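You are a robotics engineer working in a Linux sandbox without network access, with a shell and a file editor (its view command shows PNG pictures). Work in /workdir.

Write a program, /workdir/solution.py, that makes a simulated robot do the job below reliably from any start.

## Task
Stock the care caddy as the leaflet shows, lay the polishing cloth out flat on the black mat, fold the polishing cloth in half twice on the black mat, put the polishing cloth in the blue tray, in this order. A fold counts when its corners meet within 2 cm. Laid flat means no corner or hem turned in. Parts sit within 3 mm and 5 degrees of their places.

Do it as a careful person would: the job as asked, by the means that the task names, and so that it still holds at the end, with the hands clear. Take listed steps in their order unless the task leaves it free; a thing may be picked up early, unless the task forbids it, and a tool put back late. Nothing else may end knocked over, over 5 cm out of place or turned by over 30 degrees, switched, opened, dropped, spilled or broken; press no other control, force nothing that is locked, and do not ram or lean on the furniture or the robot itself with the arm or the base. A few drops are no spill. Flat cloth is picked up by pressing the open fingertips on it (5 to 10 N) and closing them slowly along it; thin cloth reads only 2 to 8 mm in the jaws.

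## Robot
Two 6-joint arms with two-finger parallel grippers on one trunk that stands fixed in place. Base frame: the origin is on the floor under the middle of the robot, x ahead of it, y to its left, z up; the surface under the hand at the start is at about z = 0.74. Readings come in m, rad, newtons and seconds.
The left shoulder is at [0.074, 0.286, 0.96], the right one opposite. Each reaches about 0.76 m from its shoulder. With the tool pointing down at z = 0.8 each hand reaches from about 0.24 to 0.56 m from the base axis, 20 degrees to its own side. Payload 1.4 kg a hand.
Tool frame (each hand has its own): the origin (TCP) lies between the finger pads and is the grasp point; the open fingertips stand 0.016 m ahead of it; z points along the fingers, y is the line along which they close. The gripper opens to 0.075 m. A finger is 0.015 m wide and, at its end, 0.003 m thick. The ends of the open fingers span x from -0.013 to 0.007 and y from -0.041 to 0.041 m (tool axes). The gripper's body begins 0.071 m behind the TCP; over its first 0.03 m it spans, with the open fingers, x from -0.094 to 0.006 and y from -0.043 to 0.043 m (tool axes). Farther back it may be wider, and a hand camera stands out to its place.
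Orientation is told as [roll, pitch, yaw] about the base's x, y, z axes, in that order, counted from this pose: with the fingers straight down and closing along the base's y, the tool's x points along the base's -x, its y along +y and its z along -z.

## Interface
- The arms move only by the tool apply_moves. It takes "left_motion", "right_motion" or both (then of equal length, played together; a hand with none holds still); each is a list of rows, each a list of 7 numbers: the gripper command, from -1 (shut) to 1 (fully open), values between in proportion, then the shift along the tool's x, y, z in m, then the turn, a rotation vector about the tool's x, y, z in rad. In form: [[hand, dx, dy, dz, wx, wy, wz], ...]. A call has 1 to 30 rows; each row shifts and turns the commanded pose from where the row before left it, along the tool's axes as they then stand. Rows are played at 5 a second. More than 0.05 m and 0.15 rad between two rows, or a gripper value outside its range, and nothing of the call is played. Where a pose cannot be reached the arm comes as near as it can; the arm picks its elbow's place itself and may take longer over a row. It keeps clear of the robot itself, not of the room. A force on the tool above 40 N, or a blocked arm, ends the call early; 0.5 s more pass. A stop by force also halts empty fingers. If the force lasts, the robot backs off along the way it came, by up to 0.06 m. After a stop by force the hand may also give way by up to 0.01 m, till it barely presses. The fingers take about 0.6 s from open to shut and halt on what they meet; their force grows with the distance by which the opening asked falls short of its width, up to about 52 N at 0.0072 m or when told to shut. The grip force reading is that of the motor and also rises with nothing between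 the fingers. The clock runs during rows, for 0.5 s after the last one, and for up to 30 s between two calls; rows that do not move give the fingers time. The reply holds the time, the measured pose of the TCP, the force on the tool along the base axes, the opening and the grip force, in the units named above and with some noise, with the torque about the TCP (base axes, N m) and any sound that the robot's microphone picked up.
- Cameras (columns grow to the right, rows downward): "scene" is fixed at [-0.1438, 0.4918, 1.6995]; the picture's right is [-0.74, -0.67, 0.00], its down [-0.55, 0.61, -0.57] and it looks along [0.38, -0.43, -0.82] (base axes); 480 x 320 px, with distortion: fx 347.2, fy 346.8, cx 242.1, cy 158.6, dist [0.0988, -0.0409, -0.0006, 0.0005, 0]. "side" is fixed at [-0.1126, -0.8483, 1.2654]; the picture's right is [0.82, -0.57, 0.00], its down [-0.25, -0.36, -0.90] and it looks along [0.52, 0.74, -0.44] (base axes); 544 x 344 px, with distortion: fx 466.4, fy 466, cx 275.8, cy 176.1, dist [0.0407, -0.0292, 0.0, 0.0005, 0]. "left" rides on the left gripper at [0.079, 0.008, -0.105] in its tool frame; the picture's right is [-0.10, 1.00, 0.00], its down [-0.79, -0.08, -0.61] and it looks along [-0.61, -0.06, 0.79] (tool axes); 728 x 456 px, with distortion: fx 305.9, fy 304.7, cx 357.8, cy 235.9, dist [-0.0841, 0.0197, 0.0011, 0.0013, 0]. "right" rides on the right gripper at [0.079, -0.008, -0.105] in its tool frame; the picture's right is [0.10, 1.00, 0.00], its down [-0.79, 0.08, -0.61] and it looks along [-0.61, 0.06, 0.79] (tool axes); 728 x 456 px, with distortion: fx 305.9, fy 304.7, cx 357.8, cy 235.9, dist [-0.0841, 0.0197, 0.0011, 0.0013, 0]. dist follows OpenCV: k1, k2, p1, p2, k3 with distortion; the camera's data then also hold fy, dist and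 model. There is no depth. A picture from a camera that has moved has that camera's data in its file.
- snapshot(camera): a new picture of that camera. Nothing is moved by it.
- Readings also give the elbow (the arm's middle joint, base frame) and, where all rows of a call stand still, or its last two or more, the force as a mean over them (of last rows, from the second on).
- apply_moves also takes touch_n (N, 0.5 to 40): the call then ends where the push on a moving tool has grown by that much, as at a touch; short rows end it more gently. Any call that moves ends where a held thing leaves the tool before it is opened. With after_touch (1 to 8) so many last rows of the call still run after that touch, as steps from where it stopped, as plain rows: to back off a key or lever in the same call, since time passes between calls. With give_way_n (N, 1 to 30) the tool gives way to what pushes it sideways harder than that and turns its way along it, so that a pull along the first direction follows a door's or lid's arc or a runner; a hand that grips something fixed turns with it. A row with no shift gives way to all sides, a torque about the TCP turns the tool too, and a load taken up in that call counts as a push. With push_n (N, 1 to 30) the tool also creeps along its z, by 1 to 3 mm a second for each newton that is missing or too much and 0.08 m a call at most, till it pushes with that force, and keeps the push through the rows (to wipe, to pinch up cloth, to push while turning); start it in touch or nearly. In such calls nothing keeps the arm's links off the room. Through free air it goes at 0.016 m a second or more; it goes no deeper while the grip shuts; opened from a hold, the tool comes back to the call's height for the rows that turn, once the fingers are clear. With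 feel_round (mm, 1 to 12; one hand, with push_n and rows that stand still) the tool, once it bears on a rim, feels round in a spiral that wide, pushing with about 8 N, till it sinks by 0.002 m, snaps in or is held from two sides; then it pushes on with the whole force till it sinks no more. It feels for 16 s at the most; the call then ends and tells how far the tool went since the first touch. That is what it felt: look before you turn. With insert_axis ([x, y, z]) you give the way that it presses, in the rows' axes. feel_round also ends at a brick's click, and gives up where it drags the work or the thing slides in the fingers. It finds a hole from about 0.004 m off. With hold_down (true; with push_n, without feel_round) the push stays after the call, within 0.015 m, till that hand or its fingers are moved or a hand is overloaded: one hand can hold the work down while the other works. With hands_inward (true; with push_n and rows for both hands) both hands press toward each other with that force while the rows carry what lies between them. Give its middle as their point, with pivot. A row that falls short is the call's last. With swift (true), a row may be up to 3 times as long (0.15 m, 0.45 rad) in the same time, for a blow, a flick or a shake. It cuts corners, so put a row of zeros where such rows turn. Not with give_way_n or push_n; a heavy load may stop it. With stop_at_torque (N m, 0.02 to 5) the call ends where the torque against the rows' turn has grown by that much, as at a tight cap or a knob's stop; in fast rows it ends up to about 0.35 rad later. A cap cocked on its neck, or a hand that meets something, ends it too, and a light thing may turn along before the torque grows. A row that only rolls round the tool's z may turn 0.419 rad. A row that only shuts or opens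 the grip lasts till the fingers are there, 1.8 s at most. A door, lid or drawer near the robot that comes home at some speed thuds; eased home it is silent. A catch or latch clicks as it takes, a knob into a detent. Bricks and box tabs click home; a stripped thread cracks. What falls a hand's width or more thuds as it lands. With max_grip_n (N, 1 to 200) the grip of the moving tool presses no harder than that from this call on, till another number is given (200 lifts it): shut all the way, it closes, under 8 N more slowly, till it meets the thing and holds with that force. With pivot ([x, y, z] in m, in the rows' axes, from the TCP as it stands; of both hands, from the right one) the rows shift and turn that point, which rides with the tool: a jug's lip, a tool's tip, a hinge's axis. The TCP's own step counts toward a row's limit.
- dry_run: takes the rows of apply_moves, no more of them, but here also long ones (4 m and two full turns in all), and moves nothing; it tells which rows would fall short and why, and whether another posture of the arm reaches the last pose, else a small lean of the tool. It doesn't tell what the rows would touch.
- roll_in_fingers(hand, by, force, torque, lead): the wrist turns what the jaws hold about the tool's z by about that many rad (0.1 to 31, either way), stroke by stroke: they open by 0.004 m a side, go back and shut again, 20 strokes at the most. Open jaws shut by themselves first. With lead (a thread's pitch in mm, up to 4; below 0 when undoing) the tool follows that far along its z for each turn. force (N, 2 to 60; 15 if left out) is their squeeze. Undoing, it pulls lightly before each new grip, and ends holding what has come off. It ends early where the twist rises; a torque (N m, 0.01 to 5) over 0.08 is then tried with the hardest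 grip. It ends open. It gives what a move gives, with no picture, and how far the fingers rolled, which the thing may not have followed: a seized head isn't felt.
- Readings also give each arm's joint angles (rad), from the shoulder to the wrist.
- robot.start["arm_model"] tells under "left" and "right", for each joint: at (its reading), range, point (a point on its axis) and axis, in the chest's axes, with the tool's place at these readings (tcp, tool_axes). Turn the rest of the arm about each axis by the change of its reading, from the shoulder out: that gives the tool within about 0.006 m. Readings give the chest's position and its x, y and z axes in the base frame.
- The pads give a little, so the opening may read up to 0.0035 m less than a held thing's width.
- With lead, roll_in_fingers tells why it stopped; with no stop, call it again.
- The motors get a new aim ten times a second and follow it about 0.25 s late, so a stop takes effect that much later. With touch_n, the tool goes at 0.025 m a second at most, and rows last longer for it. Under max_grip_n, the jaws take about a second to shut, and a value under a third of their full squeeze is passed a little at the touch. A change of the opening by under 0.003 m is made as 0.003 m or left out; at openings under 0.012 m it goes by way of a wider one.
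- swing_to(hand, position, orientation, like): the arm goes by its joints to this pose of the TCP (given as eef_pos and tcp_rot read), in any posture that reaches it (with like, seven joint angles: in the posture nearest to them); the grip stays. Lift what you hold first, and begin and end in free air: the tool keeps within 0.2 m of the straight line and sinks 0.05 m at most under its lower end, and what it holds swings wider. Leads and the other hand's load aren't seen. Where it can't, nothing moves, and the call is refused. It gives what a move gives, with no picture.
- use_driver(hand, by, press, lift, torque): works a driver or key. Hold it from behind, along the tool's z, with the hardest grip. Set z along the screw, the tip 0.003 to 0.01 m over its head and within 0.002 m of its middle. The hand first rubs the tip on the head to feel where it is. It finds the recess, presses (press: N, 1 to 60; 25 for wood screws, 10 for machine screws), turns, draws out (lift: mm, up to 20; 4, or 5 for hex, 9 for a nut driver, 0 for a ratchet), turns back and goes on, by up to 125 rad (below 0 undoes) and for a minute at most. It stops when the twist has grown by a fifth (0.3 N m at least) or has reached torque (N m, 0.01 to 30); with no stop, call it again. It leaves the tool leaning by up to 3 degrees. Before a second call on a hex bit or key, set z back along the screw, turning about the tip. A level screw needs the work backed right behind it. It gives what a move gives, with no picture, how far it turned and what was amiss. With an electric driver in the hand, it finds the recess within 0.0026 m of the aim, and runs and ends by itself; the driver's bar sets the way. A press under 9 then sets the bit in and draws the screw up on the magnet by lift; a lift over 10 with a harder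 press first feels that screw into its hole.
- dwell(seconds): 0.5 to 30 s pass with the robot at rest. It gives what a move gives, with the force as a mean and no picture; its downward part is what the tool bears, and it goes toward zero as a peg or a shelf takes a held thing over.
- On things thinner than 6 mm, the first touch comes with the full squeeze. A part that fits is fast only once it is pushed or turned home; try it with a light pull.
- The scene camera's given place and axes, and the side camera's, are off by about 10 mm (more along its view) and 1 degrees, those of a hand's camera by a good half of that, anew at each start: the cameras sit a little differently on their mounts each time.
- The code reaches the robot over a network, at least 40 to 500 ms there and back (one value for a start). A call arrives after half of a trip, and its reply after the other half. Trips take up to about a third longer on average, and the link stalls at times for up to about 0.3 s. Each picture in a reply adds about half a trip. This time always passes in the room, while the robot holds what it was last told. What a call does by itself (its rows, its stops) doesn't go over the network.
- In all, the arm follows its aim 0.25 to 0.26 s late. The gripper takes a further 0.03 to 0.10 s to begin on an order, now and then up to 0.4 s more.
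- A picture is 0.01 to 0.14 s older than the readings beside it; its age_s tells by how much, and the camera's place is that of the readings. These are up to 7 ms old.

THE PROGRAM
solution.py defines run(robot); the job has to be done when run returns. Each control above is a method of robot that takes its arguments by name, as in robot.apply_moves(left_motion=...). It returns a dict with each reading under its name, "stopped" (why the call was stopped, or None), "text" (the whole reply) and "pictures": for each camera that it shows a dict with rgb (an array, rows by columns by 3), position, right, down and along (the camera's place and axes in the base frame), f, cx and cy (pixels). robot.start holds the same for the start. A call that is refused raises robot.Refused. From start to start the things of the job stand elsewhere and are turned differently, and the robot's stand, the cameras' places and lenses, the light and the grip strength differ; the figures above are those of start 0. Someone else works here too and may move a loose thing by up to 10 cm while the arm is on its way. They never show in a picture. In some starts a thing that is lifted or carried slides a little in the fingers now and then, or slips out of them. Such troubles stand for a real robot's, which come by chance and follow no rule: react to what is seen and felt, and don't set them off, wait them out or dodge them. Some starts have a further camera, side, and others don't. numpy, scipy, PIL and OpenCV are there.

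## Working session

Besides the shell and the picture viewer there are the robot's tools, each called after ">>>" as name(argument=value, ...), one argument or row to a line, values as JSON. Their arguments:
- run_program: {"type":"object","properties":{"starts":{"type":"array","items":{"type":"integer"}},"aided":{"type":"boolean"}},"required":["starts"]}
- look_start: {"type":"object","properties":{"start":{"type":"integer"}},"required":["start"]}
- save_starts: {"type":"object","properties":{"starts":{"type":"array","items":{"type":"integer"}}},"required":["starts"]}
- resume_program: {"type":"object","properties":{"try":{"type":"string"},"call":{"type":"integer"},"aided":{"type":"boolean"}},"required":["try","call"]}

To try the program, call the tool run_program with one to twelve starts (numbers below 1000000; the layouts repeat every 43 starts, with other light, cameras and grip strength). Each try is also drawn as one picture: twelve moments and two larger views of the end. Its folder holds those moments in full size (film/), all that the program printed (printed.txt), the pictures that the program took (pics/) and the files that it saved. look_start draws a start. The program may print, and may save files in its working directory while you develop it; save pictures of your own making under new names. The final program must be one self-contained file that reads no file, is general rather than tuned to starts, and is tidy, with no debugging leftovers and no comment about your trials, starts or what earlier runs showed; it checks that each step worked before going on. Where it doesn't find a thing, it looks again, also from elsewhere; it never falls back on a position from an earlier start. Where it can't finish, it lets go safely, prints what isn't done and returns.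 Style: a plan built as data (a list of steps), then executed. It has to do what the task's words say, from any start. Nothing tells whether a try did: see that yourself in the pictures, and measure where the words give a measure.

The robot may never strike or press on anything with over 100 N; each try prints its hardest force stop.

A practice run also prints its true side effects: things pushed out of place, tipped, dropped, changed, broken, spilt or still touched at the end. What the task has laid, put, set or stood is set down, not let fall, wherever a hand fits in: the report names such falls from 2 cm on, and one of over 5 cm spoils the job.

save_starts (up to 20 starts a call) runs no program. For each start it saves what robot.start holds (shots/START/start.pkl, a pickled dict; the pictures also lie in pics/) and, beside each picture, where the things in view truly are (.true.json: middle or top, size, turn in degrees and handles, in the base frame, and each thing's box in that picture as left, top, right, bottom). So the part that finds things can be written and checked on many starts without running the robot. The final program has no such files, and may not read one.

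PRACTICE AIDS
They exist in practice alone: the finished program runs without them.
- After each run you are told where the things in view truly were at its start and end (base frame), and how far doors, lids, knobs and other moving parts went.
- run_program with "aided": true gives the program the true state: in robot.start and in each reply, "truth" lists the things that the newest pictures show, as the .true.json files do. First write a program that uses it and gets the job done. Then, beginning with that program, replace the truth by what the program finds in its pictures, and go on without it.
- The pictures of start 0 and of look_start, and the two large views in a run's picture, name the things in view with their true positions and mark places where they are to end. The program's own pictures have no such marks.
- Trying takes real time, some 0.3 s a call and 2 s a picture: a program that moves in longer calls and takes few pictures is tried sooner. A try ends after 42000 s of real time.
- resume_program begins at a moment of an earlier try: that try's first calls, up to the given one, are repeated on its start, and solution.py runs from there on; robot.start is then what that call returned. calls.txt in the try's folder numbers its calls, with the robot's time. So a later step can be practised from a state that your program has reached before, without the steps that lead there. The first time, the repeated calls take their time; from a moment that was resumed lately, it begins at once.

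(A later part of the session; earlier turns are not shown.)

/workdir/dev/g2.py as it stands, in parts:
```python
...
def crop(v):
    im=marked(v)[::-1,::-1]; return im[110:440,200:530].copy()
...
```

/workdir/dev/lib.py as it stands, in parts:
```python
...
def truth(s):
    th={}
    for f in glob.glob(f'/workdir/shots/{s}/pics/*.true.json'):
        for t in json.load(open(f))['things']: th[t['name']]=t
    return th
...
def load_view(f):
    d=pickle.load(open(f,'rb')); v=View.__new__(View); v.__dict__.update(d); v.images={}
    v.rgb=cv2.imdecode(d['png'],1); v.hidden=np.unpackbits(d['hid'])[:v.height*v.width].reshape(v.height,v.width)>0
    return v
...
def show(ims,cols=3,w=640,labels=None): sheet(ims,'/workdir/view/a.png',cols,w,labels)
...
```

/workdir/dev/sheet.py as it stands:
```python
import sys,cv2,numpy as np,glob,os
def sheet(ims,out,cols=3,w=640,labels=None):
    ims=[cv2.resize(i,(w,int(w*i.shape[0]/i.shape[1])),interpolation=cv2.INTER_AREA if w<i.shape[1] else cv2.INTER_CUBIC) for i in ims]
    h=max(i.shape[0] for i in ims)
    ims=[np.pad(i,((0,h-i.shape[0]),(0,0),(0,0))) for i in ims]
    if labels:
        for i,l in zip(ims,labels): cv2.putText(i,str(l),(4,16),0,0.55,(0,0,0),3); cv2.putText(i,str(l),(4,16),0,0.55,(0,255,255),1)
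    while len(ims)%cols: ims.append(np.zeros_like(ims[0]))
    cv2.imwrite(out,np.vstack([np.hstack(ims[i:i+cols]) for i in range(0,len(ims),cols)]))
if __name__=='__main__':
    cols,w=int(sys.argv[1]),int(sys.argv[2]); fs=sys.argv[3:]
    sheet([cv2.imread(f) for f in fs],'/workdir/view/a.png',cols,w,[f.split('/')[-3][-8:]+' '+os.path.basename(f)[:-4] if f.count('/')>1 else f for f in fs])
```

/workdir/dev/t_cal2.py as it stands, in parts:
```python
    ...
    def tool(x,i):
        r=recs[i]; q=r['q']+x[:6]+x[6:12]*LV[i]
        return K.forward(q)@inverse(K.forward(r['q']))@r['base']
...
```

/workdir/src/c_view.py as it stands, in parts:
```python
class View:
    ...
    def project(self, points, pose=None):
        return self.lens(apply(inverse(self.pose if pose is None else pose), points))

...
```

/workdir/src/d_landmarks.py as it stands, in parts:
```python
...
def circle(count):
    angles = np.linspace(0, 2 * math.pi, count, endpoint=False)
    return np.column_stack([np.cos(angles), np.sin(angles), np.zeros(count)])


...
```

```bash
cd /workdir; cat > dev/cl.py <<'EOF'
from lib import *
ims=[];labs=[]
T=os.environ.get('T','close G'); M=int(os.environ.get('M',1))
for r in sys.argv[1:]:
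  for d in sorted(glob.glob(f'runs/{r}')):
    for f in sorted(glob.glob(d+'/views/*.pkl')):
        t=str(pickle.load(open(f,'rb'))['tag'])
        if not t.startswith(T): continue
        v=load_view(f); k=np.array(v.truth['polishing cloth']['own_corners'])
        if T.endswith('G') and np.ptp(k[:,1])>0.12: continue
        kk=k[np.argsort(np.linalg.norm(k-v.tool[:3,3],axis=1))[:2 if T.endswith('F') else 4]]
        c=v.project(kk.mean(0)[None])[0].round().astype(int); h=int(os.environ.get('H',130))
        im=v.rgb[...,::-1].copy(); im=cv2.copyMakeBorder(im,h*2,h*2,h*2,h*2,cv2.BORDER_CONSTANT); c=np.clip(c,-h,[v.width+h,v.height+h])
        s=3; crop=cv2.resize(im[c[1]+h:c[1]+3*h,c[0]+h:c[0]+3*h],None,fx=s,fy=s,interpolation=cv2.INTER_CUBIC)
        for i,p in enumerate(v.project(k)):
            if M and np.isfinite(p).all() and abs(p).max()<3000: cv2.circle(crop,tuple(np.round((p-c+h)*s).astype(int)),5,[(0,0,255),(255,0,0),(255,0,255),(255,255,0)][i],2)
        ims.append(crop[::-1,::-1].copy()); labs.append(f"{os.path.basename(d)[9:]} {v.name} {np.linalg.norm(kk[:,None]-kk[None],axis=2).max()*1000:.0f}")
a=int(os.environ.get('A',0)); n=int(os.environ.get('N',12))
show(ims[a:a+n],int(os.environ.get('C',4)),int(os.environ.get('W',400)),labs[a:a+n]); print(len(ims))
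EOF
N=16 ./py dev/cl.py '168_*'
```

```text
16
```

View /workdir/view/a.png

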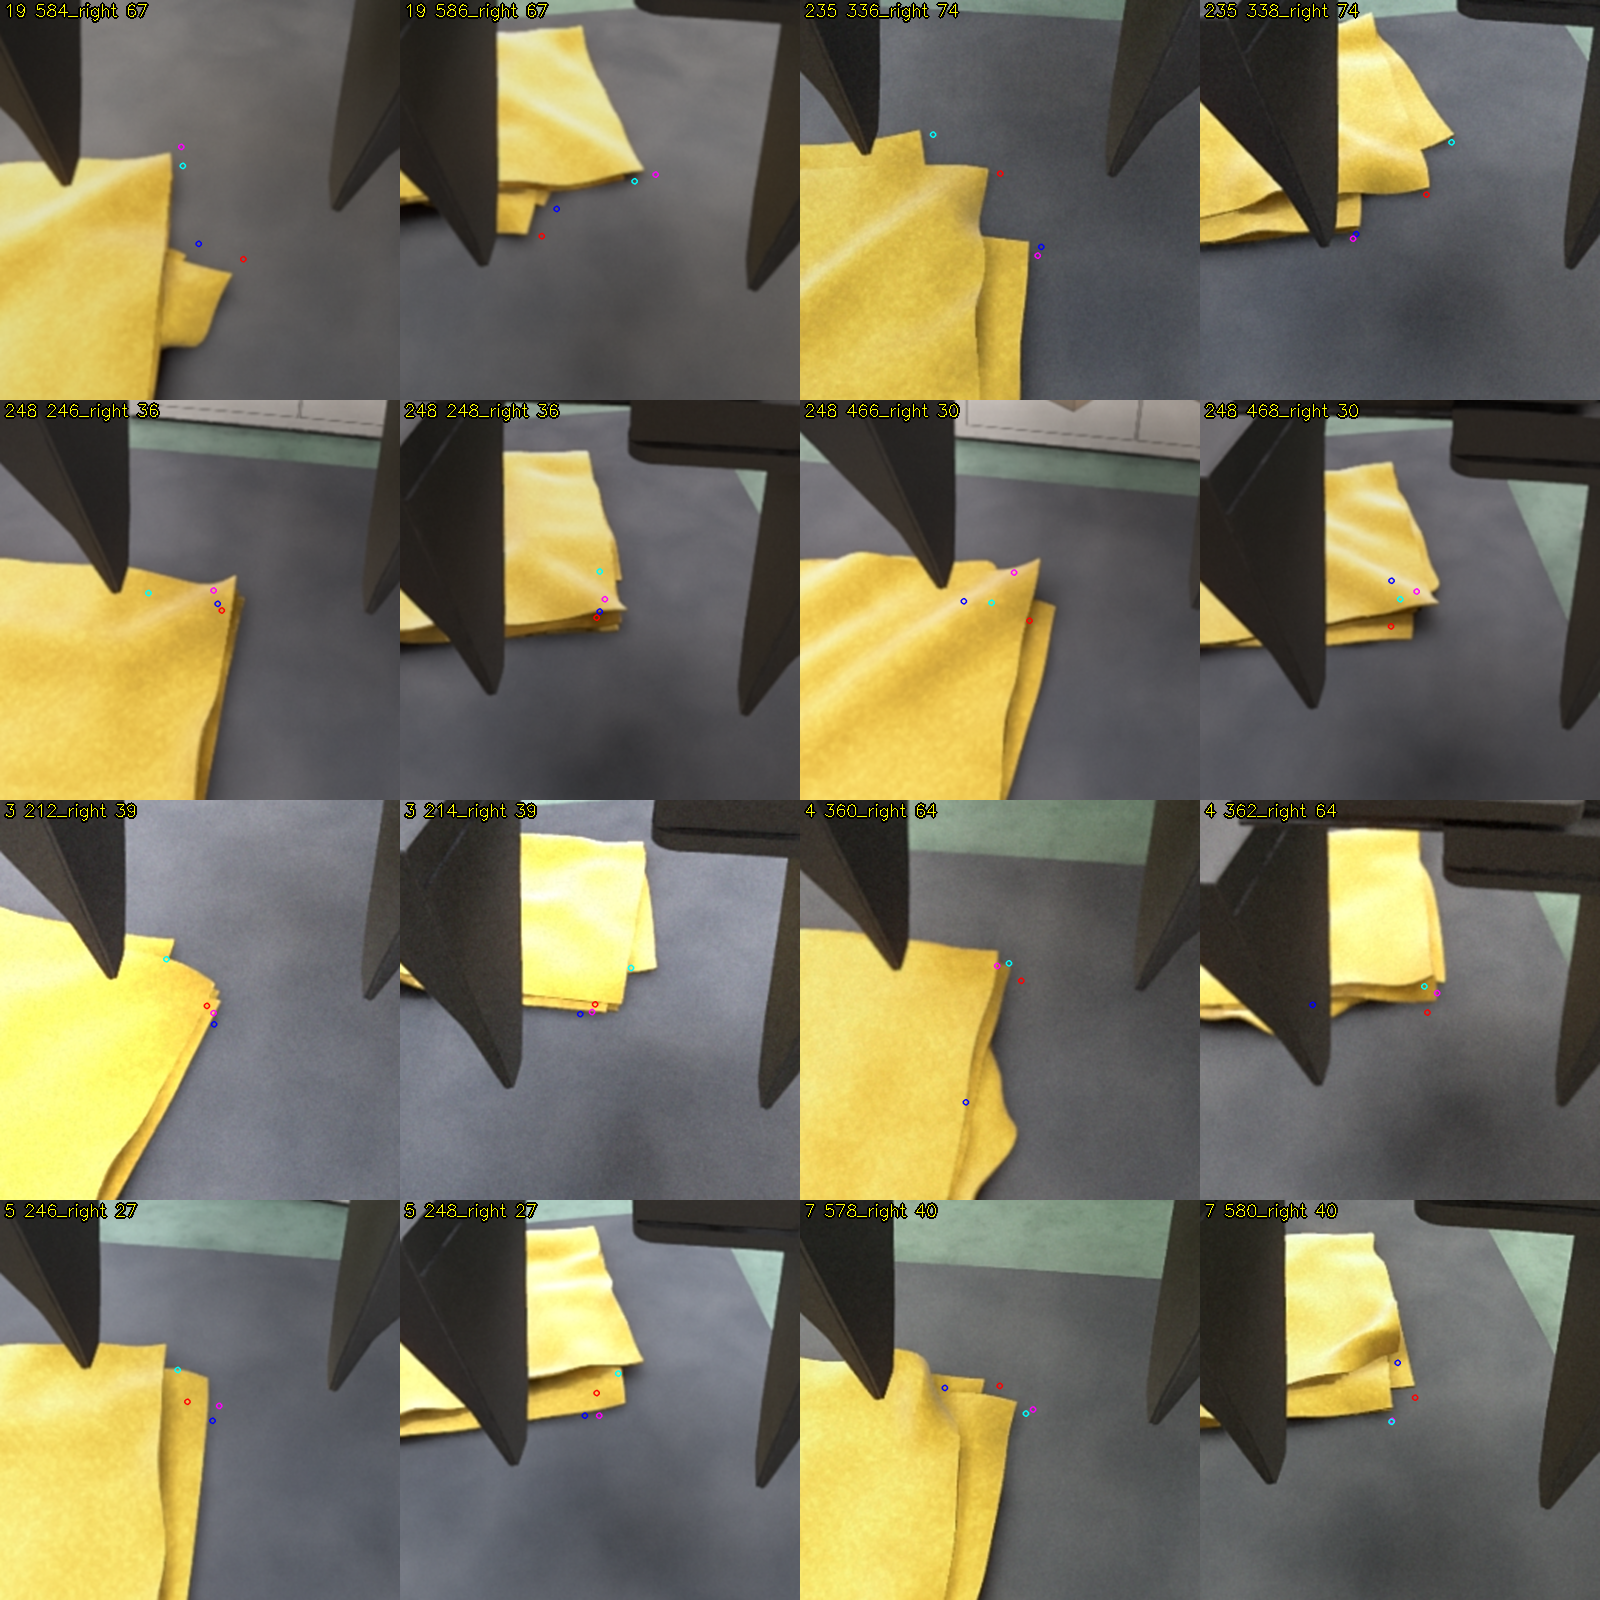

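```bash
cd /workdir; cat src/k_spreading.py; cat src/g_cloth_sight.py
```

```text
class Spreading(ClothHands):
    """Laying the cloth out flat: hanging it up and laying it down till it is open, then seeing to its corners."""

    SIDE_LENGTH, HANG = 0.283, 0.265
    CORNER_HANDS = ("right", "right", "left", "left")

    def __init__(self, cell):
        super().__init__(cell)
        self.luck = np.random.default_rng(0)
        self.spent, self.tried, self.areas, self.passed = [], [], [], set()

    def best_place(self):
        """Where on the mat the middle of the open cloth is easiest to reach."""
        return np.clip([0.42, 0.0, MAT_Z], self.middle - [0.028, 0.02, 0], self.middle + [0.028, 0.02, 0])

    def doubtful(self, quad):
        """The corners that may be turned in."""
        return [i for i in np.argsort(-quad.blunt) if quad.missing[i] > 0.018 or i not in self.passed and max(quad.blunt[i], 0.6 * quad.missing[i]) > 0.0055]

    def is_flat(self):
        quad = self.quad
        return (self.seen.area > 0.078 and self.on_mat() and not self.doubtful(quad) and quad.sides.min() > 0.274 and quad.dent < 0.009
                and abs(quad.yaw) < 0.25 and apart(quad.middle, self.best_place()) < 0.05)

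    def grasp(self, tip):
        return Grasp(self.on_ground(tip.point + self.DEPTH * tip.inward), tip.inward, tip.point)

    def aim(self, side, tip):
        """How far a close picture shows a tip of the cloth from where it was seen."""
        cloth = self.close_up(side, tip)
        off = min((cloth.outline - tip) * [1, 1, 0], key=np.linalg.norm, default=UP)
        if np.linalg.norm(off) > 0.04:
            raise Hindered("the cloth is not where it was seen")
        offs = [(near.point - tip) * [1, 1, 0] for near in cloth.tips() if apart(near.point, tip + off) < 0.025]
        return min(offs, key=np.linalg.norm, default=off * (np.linalg.norm(off) > 0.012))

    def take(self, team):
        """Pinches with each hand, and once more with one that missed."""
        self.hover({track.side: track.poses[0] for track in team}, self.WIDTH)
        for deeper in (0.0, 0.008):
            held = self.pinch({track.side: shifted(track.poses[0], self.aim(track.side, track.grasp.tip) + deeper * track.grasp.inward)
                               for track in team})
            team = [track for track in team if track.side not in held]
            if not team:
                return
            self.cell.move({track.side: self.cell.above(track.side, track.poses[0], 0.065) for track in team},
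                           {track.side: grip_for(self.WIDTH) for track in team}, rest=2)
        raise Hindered("the cloth did not come up in the fingers")

    def stretch(self):
        """Draws the hands apart till the cloth is taut between them; returns their distance."""
        def spread():
            return apart(self.cell.tips("left"), self.cell.tips("right"))

        asked = spread()
        while asked < 0.44 and all(self.holds(side) for side in SIDES):
            stopped = self.cell.shift({side: [0, hand.sign * 0.012, 0] for side, hand in self.hands.items()}, speed=0.1)
            asked += 0.024
            pull = (self.hands["right"].force[1] - self.hands["left"].force[1]) / 2
            if stopped or (asked - spread() > 0.015 and pull > 2.3) or asked - spread() > 0.035:
                return spread() - 0.006 - 0.002 * max(pull - 2, 0)
        return spread()

    @staticmethod
    def descent(start, end, hang):
        """Points from which a hanging cloth lands with its tail at start, and is drawn out and dragged on to end."""
        along, length = unit((end - start) * [1, 1, 0]), apart(start, end)
        profile = [(0.0, 1.08), (0.04, 0.92), (0.2, 0.76), (0.55, 0.5), (0.88, 0.25), (1.04, 0.13)]
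        points = [at_height(start + min(run * hang, length - 0.03) * along, MAT_Z + rise * hang) for run, rise in profile]
        return points + [at_height(end - 0.008 * along, MAT_Z + 0.018), end]

    def laying(self, side, width, way):
        """One hand's stations as both lay down a cloth held this wide, away from the robot (way 1) or toward it."""
        end = self.best_place() + [0.125 * way, self.hands[side].sign * width / 2, 0.001]
        start = np.array([max(self.middle[0] - 0.26, 0.215) if way > 0 else self.middle[0] + 0.2, *end[1:]])
        return [(point, 1.0) for point in self.descent(start, end, self.HANG)]

    def hanging_teams(self, pair, width):
        """Teams that take the cloth by a left and a right place, turn it square and lay it down as it trails."""
        edge, low = pair[0].point - pair[1].point, (pair[0].point + pair[1].point) / 2
        swing = wrap(math.pi / 2 - heading(edge))
        options = [self.options(side, grasp.point, heading(grasp.inward))[:9] for side, grasp in zip(SIDES, pair)]
        trailing = np.cross(unit(edge), self.seen.middle - low)[2]
        teams = []
        for way in (1, -1) if abs(swing) < 2.1 else ():
            tracks = {}
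            for side, grasp, choices in zip(SIDES, pair, options):
                sign, laying = self.hands[side].sign, self.laying(side, width, way)
                top = np.array([min(laying[0][0][0], 0.55), self.best_place()[1], 1.07])
                stations = [(at_height(low + share * (top - low), low[2] + share ** 0.6 * (top[2] - low[2]))
                             + sign * (0.5 - 0.04 * share) * rot(share * swing * UP) @ edge, share) for share in (0.15, 0.4, 0.7, 1.0)]
                askew = wrap(heading(grasp.inward) - heading(-sign * edge))
                tracks[side] = [self.track(side, grasp, option, stations + laying, swing + np.clip(askew, -1, 1) - askew) for option in choices]
            teams += [(cost + 0.3 * abs(swing) + np.clip(-60 * way * trailing, 0, 3), team) for cost, team in self.teams(tracks)]
        return teams

    def hang(self, first, second, width):
        """Takes the cloth up taut between both hands, and lays it down on the mat."""
        cell = self.cell
        team = self.pick([team for pair in ((first, second), (second, first)) for team in self.hanging_teams(pair, width) if team[0] < 3.5])
        yield
        self.take(team)
        self.carry({track.side: track.poses[1:5] for track in team}, 0.2)
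        width, way = self.stretch(), np.sign(team[0].poses[-1][0, 3] - self.middle[0])
        poses = {track.side: self.along(track.side, self.laying(track.side, width, way), heading(track.poses[0][:3, 1]) - math.pi / 2 + track.turn, 0, 0)
                 for track in team}
        if None in poses.values() or not cell.can(poses, 0.0):
            poses = {track.side: track.poses[5:] for track in team}
        self.carry(poses, 0.15)
        self.spent = [cell.tips(side) for side in SIDES]
        self.let_go({track.side: track.inward() for track in team})

    def drape(self, grasp, hang=0.37):
        """Hangs the cloth from one place and draws it out across the mat."""
        teams = []
        for side in SIDES:
            options, tracks = self.options(side, grasp.point, heading(grasp.inward))[:4], []
            for direction in np.radians([-90, -115, -70, 90, 115, 70]):
                along, turn = level(direction), wrap(direction + math.pi - heading(grasp.inward))
                end = self.middle + 0.004 * UP + 0.4 * hang * along + [np.clip(0.41 - self.middle[0], -0.05, 0.05), 0, 0]
                descent = self.descent(end - 1.2 * hang * along, end, hang)
                tail = np.array([at_height(point, MAT_Z + 0.01) for point in descent[:3]])
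                snags = sum(thing.distance(tail).min() < 0.03 for thing in self.cell.room.things.values())
                stations = [(at_height(grasp.point + share * (descent[0] - grasp.point), grasp.point[2] + share ** 0.5 * hang), share)
                            for share in (0.1, 0.35, 0.65)] + [(point, 1.0) for point in descent]
                tracks += [self.track(side, grasp, (cost + (1.1 - part) * abs(turn) + snags + abs(along[0]) / 2, yaw, lean), stations, part * turn)
                           for cost, yaw, lean in options for part in (1.0, 0.5)]
            teams += self.teams({side: tracks})
        track, = self.pick(teams)
        yield
        self.take([track])
        self.carry({track.side: track.poses[1:]}, 0.2)
        self.spent, self.areas = [], []
        self.let_go({track.side: track.inward()})

    def beside(self, tip):
        """A grasp some way along the longer straight edge that runs from a tip, or None if it has no such edge."""
        run, way = max((self.seen.straight_run(tip.index, way), way) for way in (-1, 1))
        index = tip.index + way * min(run - 12, 110)
        inward = np.cross(UP, unit(self.seen.at(index + 10) - self.seen.at(index - 10)))
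        return Grasp(self.on_ground(self.seen.at(index) + 0.016 * inward), unit(inward + tip.inward), tip.point) if run > 70 else None

    def liftings(self):
        """Ways to take the cloth up and lay it down again, as (promise, action, its grasps)."""
        cloth = self.seen
        tips = cloth.tips()
        stuck = len(self.areas) > 3 and max(self.areas[-3:]) < min(max(self.areas[:-3]) + 0.003, 0.06)
        rim = [Tip(cloth.at(i), np.cross(UP, unit(cloth.at(i + 15) - cloth.at(i - 15))), i, 0.03) for i in range(0, len(cloth.outline), 90)]
        heaped = self.cell.ground(cloth.middle) < MAT_Z
        found = [((0.6 if stuck else 0.1) * tip.chance * (0.1 if heaped and tip.inward[0] < -0.1 else 1), self.drape, [self.grasp(tip)])
                 for tip in tips + rim]
        for first, second in () if heaped else itertools.combinations(tips, 2):
            length = apart(first.point, second.point)
            if 0.15 < length <= 0.31:
                found.append((cloth.hem_chance(first, second), self.hang, [self.grasp(first), self.grasp(second), 0.24]))
            for end, corner in ((first, second), (second, first)) if length > 0.29 and cloth.area < 0.06 else ():
                if self.beside(corner):
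                    found.append((0.4 * corner.chance, self.hang, [self.grasp(end), self.beside(corner), 0.3]))
        return found

    def freshness(self, grasps):
        """Less than 1 for places at which the cloth was last held, or could not be taken."""
        used = [sum(apart(grasp.point, point) < 0.05 for point in self.spent) for grasp in grasps if isinstance(grasp, Grasp)]
        return 0.8 ** sum(used) * 0.3 ** min(used)

    def pull_corners(self, ends):
        """Presses each hand on a corner and draws it out; ends tells where each lies, its way inward and where it belongs."""
        def team_for(tips, inset=0.018):
            return self.pick(self.teams({side: self.strokes(side, at_height(tips[side] + inset * inward, MAT_Z), at_height(goal + inset * inward, MAT_Z))
                                         for side, (_, inward, goal) in ends.items()}), 0.0)

        self.hover({track.side: track.poses[0] for track in team_for({side: end[0] for side, end in ends.items()})}, 0.05, 0.08)
        self.slide(team_for({side: self.tip_in(self.close_up(side, tip), tip, -inward) for side, (tip, inward, _) in ends.items()}))

    def tauten(self, quad):
        """Draws out both diagonals, and with that moves the cloth toward its best place."""
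        off = self.best_place() - quad.middle
        middle, yaw = quad.middle + off * min(1.0, 0.04 / np.linalg.norm(off)), quad.yaw - np.clip(quad.yaw, -0.2, 0.2)
        outwards = level(yaw + np.radians([-135, -45, 45, 135]))
        goals, tips = middle + (self.SIDE_LENGTH / math.sqrt(2) + 0.006) * outwards, quad.corners
        for diagonal in sorted([(0, 2), (1, 3)], key=lambda pair: apart(*quad.corners[list(pair)])):
            self.pull_corners({self.CORNER_HANDS[i]: (tips[i], -outwards[i], goals[i]) for i in diagonal})
            tips = middle + (quad.corners - quad.middle) @ rot((quad.yaw - yaw) * UP)

    def inspect(self, side, corner, inward):
        """A corner's tip and how blunt it is, as seen from over the cloth, from where one that only stands up looks whole."""
        spot = corner + 0.075 * inward
        poses = [with_tips_at(spot, tool_axes(yaw, lean)) for _, yaw, lean in self.options(side, spot, heading(inward) + math.pi / 2) if level(yaw) @ inward < 0.3]
        track, = self.pick(self.teams({side: [Track(side, Grasp(spot, inward), 0.0, [pose]) for pose in poses]}), OPEN_WIDTH)
        self.hover({side: track.poses[0]}, OPEN_WIDTH, 0.075)
        cloth = self.close_up(side, corner)
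        tip = self.tip_in(cloth, corner + 0.01 * inward, -inward, 0.05)
        edge = cloth.outline[np.linalg.norm(cloth.outline - tip, axis=1) < 0.05]
        say('   blunt', round(1000 * cloth.bluntness(tip, inward), 1))
        return at_height(edge[(edge - tip) @ inward < 0.005].mean(axis=0), MAT_Z), cloth.bluntness(tip, inward)

    def skim(self, side, start, end, inward, rise):
        """Feels for the cloth at start, and passes the shut fingertips to end this high above it."""
        cell, hand = self.cell, self.hands[side]
        track, = self.pick(self.teams({side: self.strokes(side, start, end, heading(inward) + math.pi / 2)}), 0.0)
        self.hover({side: track.poses[0]}, 0.0, 0.035)
        self.touch({side: track.poses[0]}, 3.0)
        height = hand.pose[2, 3] + rise
        cell.shift({side: (rise + 0.003) * UP})
        for share in [0.0] + [1 / 7] * 7:
            cell.shift({side: share * (end - start) + 0.8 * (height - hand.pose[2, 3]) * UP}, speed=0.08)
        self.lift_off([side])

    def turn_out(self, quad, i):
        """Looks closely at a corner, and brushes it open if it is turned over."""
        side, corner, inward = self.CORNER_HANDS[i], at_height(quad.corners[i], MAT_Z), quad.inwards[i]
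        for rise in (0.003, 0.0015, None):
            tip, blunt = self.inspect(side, corner, inward)
            if blunt < 0.0065 and quad.missing[i] < 0.018 or blunt < 0.005:
                return self.passed.add(i)
            if rise:
                self.skim(side, tip + (max(blunt, quad.missing[i]) + 0.022) * inward, tip - (quad.missing[i] + 0.022) * inward, inward, rise)

    def scrape(self, quad, side):
        """Draws one side of the cloth out over the mat's edge and back, which strips out whatever is tucked under it."""
        ends = [i for i in range(4) if self.CORNER_HANDS[i] == side]
        out, hem = np.array([0.0, self.hands[side].sign, 0.0]), quad.corners[ends].mean(axis=0)
        tucked = np.clip(max(1.5 * quad.missing[ends].max(), self.SIDE_LENGTH - quad.sides[1::2].min()), 0.025, 0.06)
        run = MAT_HALF[1] - np.min((quad.corners[ends] - self.middle) @ out) + tucked + 0.012
        self.drag([side], hem - max(tucked + 0.025, run + (hem - self.middle) @ out - MAT_HALF[1] + 0.012) * out, run * out)
        self.drag([other_side(side)], 2 * quad.middle - hem + (run + 0.03) * out, -(run + (quad.middle - self.middle) @ out) * out)

    def remedies(self, quad):
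        """What may be done for a nearly flat cloth without lifting it, best first."""
        if self.seen.area < 0.062 or quad.fill < 0.86 or quad.missing.max() > 0.04 or abs(quad.yaw) > 0.4:
            return []
        turned = self.doubtful(quad)
        sides = sorted(SIDES, key=lambda side: -sum(quad.blunt[i] for i in range(4) if self.CORNER_HANDS[i] == side))
        narrow = quad.sides[1::2].min() < 0.268 and quad.size[0] > 0.265 or quad.dent > 0.009 and quad.sides.min() > 0.268
        hems = [(self.scrape, side) for side in sides if narrow]
        if self.seen.area < 0.072 or quad.sides.min() < 0.24:
            return hems
        corners = [(self.turn_out, i) for i in turned] + [(self.scrape, self.CORNER_HANDS[i]) for i in turned]
        first = corners + [(self.tauten,)] if quad.sides.min() > 0.265 else [(self.tauten,)] + corners
        return first + hems + first + [(self.turn_out, i) for i in turned if quad.blunt[i] < 0.01] * 2

    def dress(self):
        """Does the next of these that has not been tried since the cloth was laid; false if none is left."""
        remedies = self.remedies(self.quad)
        for place, remedy in enumerate(remedies):
            if self.tried.count(remedy) < remedies[:place + 1].count(remedy):
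                self.tried.append(remedy)
                say('  act', remedy[0].__name__, remedy[1:])
                remedy[0](self.quad, *remedy[1:])
                return True
        return False

    def lift(self):
        """Takes the cloth up and lays it down again, in the most promising way that the hands can go."""
        self.areas.append(self.seen.area)
        chosen = sorted(((promise * self.freshness(grasps) * self.luck.uniform(0.8, 1.2), action, grasps)
                         for promise, action, grasps in self.liftings()), key=lambda choice: -choice[0])
        for promise, action, grasps in chosen[:14]:
            moves = action(*grasps)
            try:
                next(moves)
            except Hindered:
                say('  no plan', action.__name__, round(promise, 2))
                continue
            say('  act', action.__name__, round(promise, 2), [label(g) for g in grasps])
            self.spent += [grasp.point for grasp in grasps[:2]]
            self.tried, self.passed = [], set()
            return next(moves, None)
        raise Trouble("the polishing cloth lies where the hands cannot take it")

    def spread(self):
        if not self.dress():
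            self.lift()


class Tip:
    """A pointed place on the cloth's outline, the way into the cloth from it, and the chance that it is a corner."""

    def __init__(self, point, inward, index, chance=1.0):
        self.point, self.inward, self.index, self.chance = point, inward, index, chance


class Footprint:
    """The cloth as seen from above, put together from pictures."""

    def __init__(self, views, centre, half, z, things=(), step=0.001, walls=()):
        self.grid, self.step = level_grid([*centre[:2], 0], (half, half), step, z), step
        lowest = np.full(self.grid.shape[:2], np.inf, np.float32)
        for view in views:
            pixels = view.project(self.grid)
            hidden = np.any([view.hidden] + [view.covered_by(thing.corners(), 4) for thing in things], axis=0)
            seen = sample((~hidden).astype(np.float32), pixels) > 0.99
            lowest = np.where(seen, np.minimum(lowest, sample(view.cached(clothiness), pixels)), lowest)
        for wall in walls:
            lowest[wall.distance(self.grid) < 0] = 0
        self.known = np.isfinite(lowest)
        mask = cv2.morphologyEx((self.known & (lowest > 1)).astype(np.uint8), cv2.MORPH_OPEN, None)
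        count, labels, stats, _ = cv2.connectedComponentsWithStats(mask)
        self.area, self.middle, self.outline, self.free = 0.0, np.array(centre), np.zeros((0, 3)), np.zeros(0, bool)
        if count > 1:
            self.mask = ndimage.binary_fill_holes(labels == 1 + np.argmax(stats[1:, cv2.CC_STAT_AREA]))
            self.area = self.mask.sum() * step ** 2
            self.middle = self.grid[self.mask].mean(axis=0)
            self.trace()

    def trace(self):
        """The outline, anticlockwise at even steps, and which of its points are truly the cloth's edge."""
        contour = max(cv2.findContours(self.mask.astype(np.uint8), cv2.RETR_EXTERNAL, cv2.CHAIN_APPROX_NONE)[0], key=len)[:, 0]
        free = ndimage.binary_erosion(self.known, iterations=3)[contour[:, 1], contour[:, 0]]
        points = ndimage.gaussian_filter1d(self.grid[contour[:, 1], contour[:, 0]], 1.0, axis=0, mode="wrap")
        if np.cross(points - self.middle, np.roll(points, -1, axis=0) - self.middle)[:, 2].sum() < 0:
            points, free = points[::-1], free[::-1]
        run = np.r_[0, np.cumsum(np.linalg.norm(np.diff(points, axis=0, append=points[:1]), axis=1))]
        at = np.arange(0, run[-1], self.step)
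        self.outline = np.column_stack([np.interp(at, run, np.r_[column, column[0]]) for column in points.T])
        self.free = np.interp(at, run, np.r_[free, free[0]]) > 0.99

    def at(self, index):
        return self.outline[index % len(self.outline)]

    def straight_run(self, index, way, tolerance=0.004):
        """For how many steps the outline runs straight on from a point."""
        best = 0
        for length in range(20, min(320, len(self.outline) // 2), 5):
            piece = self.at(index + way * np.arange(3, length))
            if np.ptp(piece @ np.cross(UP, unit(piece[-1] - piece[0]))) > tolerance + 0.02 * length * self.step:
                break
            best = length
        return best

    def tips(self, span=22, widest=2.3):
        if len(self.outline) < 6 * span:
            return []
        back, ahead = (np.roll(self.outline, k, axis=0) - self.outline for k in (span, -span))
        angles = np.arctan2(np.cross(ahead, back)[:, 2], np.sum(ahead * back, axis=1)) % (2 * math.pi)
        sharpest = angles == ndimage.minimum_filter1d(angles, 2 * span + 1, mode="wrap")
        clear = ndimage.minimum_filter1d(self.free, span + 1, mode="wrap")
        found = []
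        for i in np.flatnonzero(sharpest & clear & (angles < widest)):
            inward = unit(unit(back[i]) + unit(ahead[i]))
            index = i - 8 + np.argmin(self.at(i + np.arange(-8, 9)) @ inward)
            around = self.mask[np.linalg.norm(self.grid - self.at(index), axis=2) < 0.05].mean()
            odds = math.exp(3.8 - 15.5 * around - 2.6 * max(angles[i] - 1.7, 0) + 34 * self.area)
            found.append(Tip(self.at(index), inward, index, odds / (1 + odds)))
        return found

    def hem_chance(self, first, second):
        """The chance that two tips are the ends of one hem."""
        length, count = apart(first.point, second.point), len(self.outline)
        run = abs(wrap(first.index - second.index, count)) * self.step
        beside = (self.outline - first.point) @ np.cross(UP, unit(second.point - first.point))
        odds = 4 * first.chance * second.chance * math.exp(
            -18 * min(beside.max(), -beside.min()) - 40 * max(run - 0.3, 0) - 10 * max(0.26 - length, 0) - 89 * max(length - 0.285, 0))
        return odds / (1 + odds)

    def corner(self, near, inward, reach):
        """Where the two hems that run toward a place would meet, or None if they are not both in view."""
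        offsets, meeting = self.outline[self.free] - near, np.array(near)
        hems = [rot(turn * UP) @ inward for turn in (math.pi / 4, -math.pi / 4)]
        for along, across in (hems, hems[::-1]):
            on_hem = (np.abs(offsets @ along - reach) < 0.03) & (np.abs(offsets @ across) < 0.03)
            if on_hem.sum() < 12:
                return None
            meeting += np.median(offsets[on_hem] @ across) * across
        return meeting

    def bluntness(self, near, inward, depth=0.01):
        """How much seems cut off the square corner near a place."""
        offsets = self.grid[self.mask] - near
        within = offsets[np.linalg.norm(offsets, axis=1) < 0.06] @ inward
        return np.sum(within < within.min() + depth) * self.step ** 2 / (2 * depth) - depth / 2 if len(within) else 0.06

    def outermost(self, near, outward, within=0.045):
        """The point of the cloth's edge near a place that lies farthest in a direction, or None if it is not in view."""
        close = np.flatnonzero(np.linalg.norm((self.outline - near)[:, :2], axis=1) < within)
        index = close[np.argmax(self.outline[close] @ outward)] if len(close) else None
        return self.outline[index] if index is not None and self.free[index] and apart(self.outline[index], near) < within - 0.003 else None


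class Quad:
    """The four straight sides that best fit a footprint; its corners go anticlockwise from the near right one."""

    def __init__(self, footprint):
        outline = footprint.outline
        box = cv2.boxPoints(cv2.minAreaRect((outline[:, :2] * 1000).astype(np.float32))) / 1000
        box = np.column_stack([box, outline[:4, 2]])
        box = box[np.argsort(heading(box - box.mean(axis=0)))]
        lines, self.dent = [], 0.0
        for start, end, last in zip(box, np.roll(box, -1, axis=0), np.roll(box, 1, axis=0)):
            along, across = [(outline - start) @ way / (way @ way) for way in (end - start, last - start)]
            on_side = (np.abs(along - 0.5) < 0.36) & (across < 0.5)
            slope, offset = np.polyfit(along[on_side], across[on_side], 1) if on_side.sum() > 10 else (0, 0)
            lines.append(np.cross(*[at_height(start + s * (end - start) + (offset + slope * s) * (last - start), 1) for s in (0, 1)]))
            self.dent = max(self.dent, np.max((across - offset - slope * along)[on_side], initial=0) * apart(start, last))
        meetings = np.cross(lines, np.roll(lines, 1, axis=0))
        self.corners = np.array([at_height(point / point[2], box[0, 2]) for point in meetings])
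        self.middle = self.corners.mean(axis=0)
        edges = np.roll(self.corners, -1, axis=0) - self.corners
        self.sides = np.linalg.norm(edges, axis=1)
        self.inwards = np.array([unit(unit(after) - unit(before)) for after, before in zip(edges, np.roll(edges, 1, axis=0))])
        self.missing = np.array([np.min((outline - corner) @ inward) for corner, inward in zip(self.corners, self.inwards)])
        self.blunt = np.array([footprint.bluntness(corner, inward) for corner, inward in zip(self.corners, self.inwards)])
        self.yaw = heading(edges[0] - edges[2] + np.cross(edges[1] - edges[3], UP))
        self.size = np.array([self.sides[::2].mean(), self.sides[1::2].mean()])
        self.box = np.array([apart(*box[:2]), apart(*box[1:3])])
        self.fill = footprint.area / self.box.prod()


def clothiness(rgb):
    """Over 1 where the picture shows the yellow cloth."""
    yellow = yellowness(rgb)
    logs = log_colours(rgb)
    tint = np.median(np.append(yellow[(np.abs(yellow) < 0.25) & (np.abs(greenness(rgb)) < 0.1)], 0.0))
    glare = np.clip((np.exp(logs[..., :2].min(axis=2)) - 215) / 30, 0, 1)
    needed = 0.30 - 0.24 * glare
    return (np.minimum((yellow - tint) / needed, 3) * (logs[..., 0] > logs[..., 1] - 0.1)).astype(np.float32)
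```

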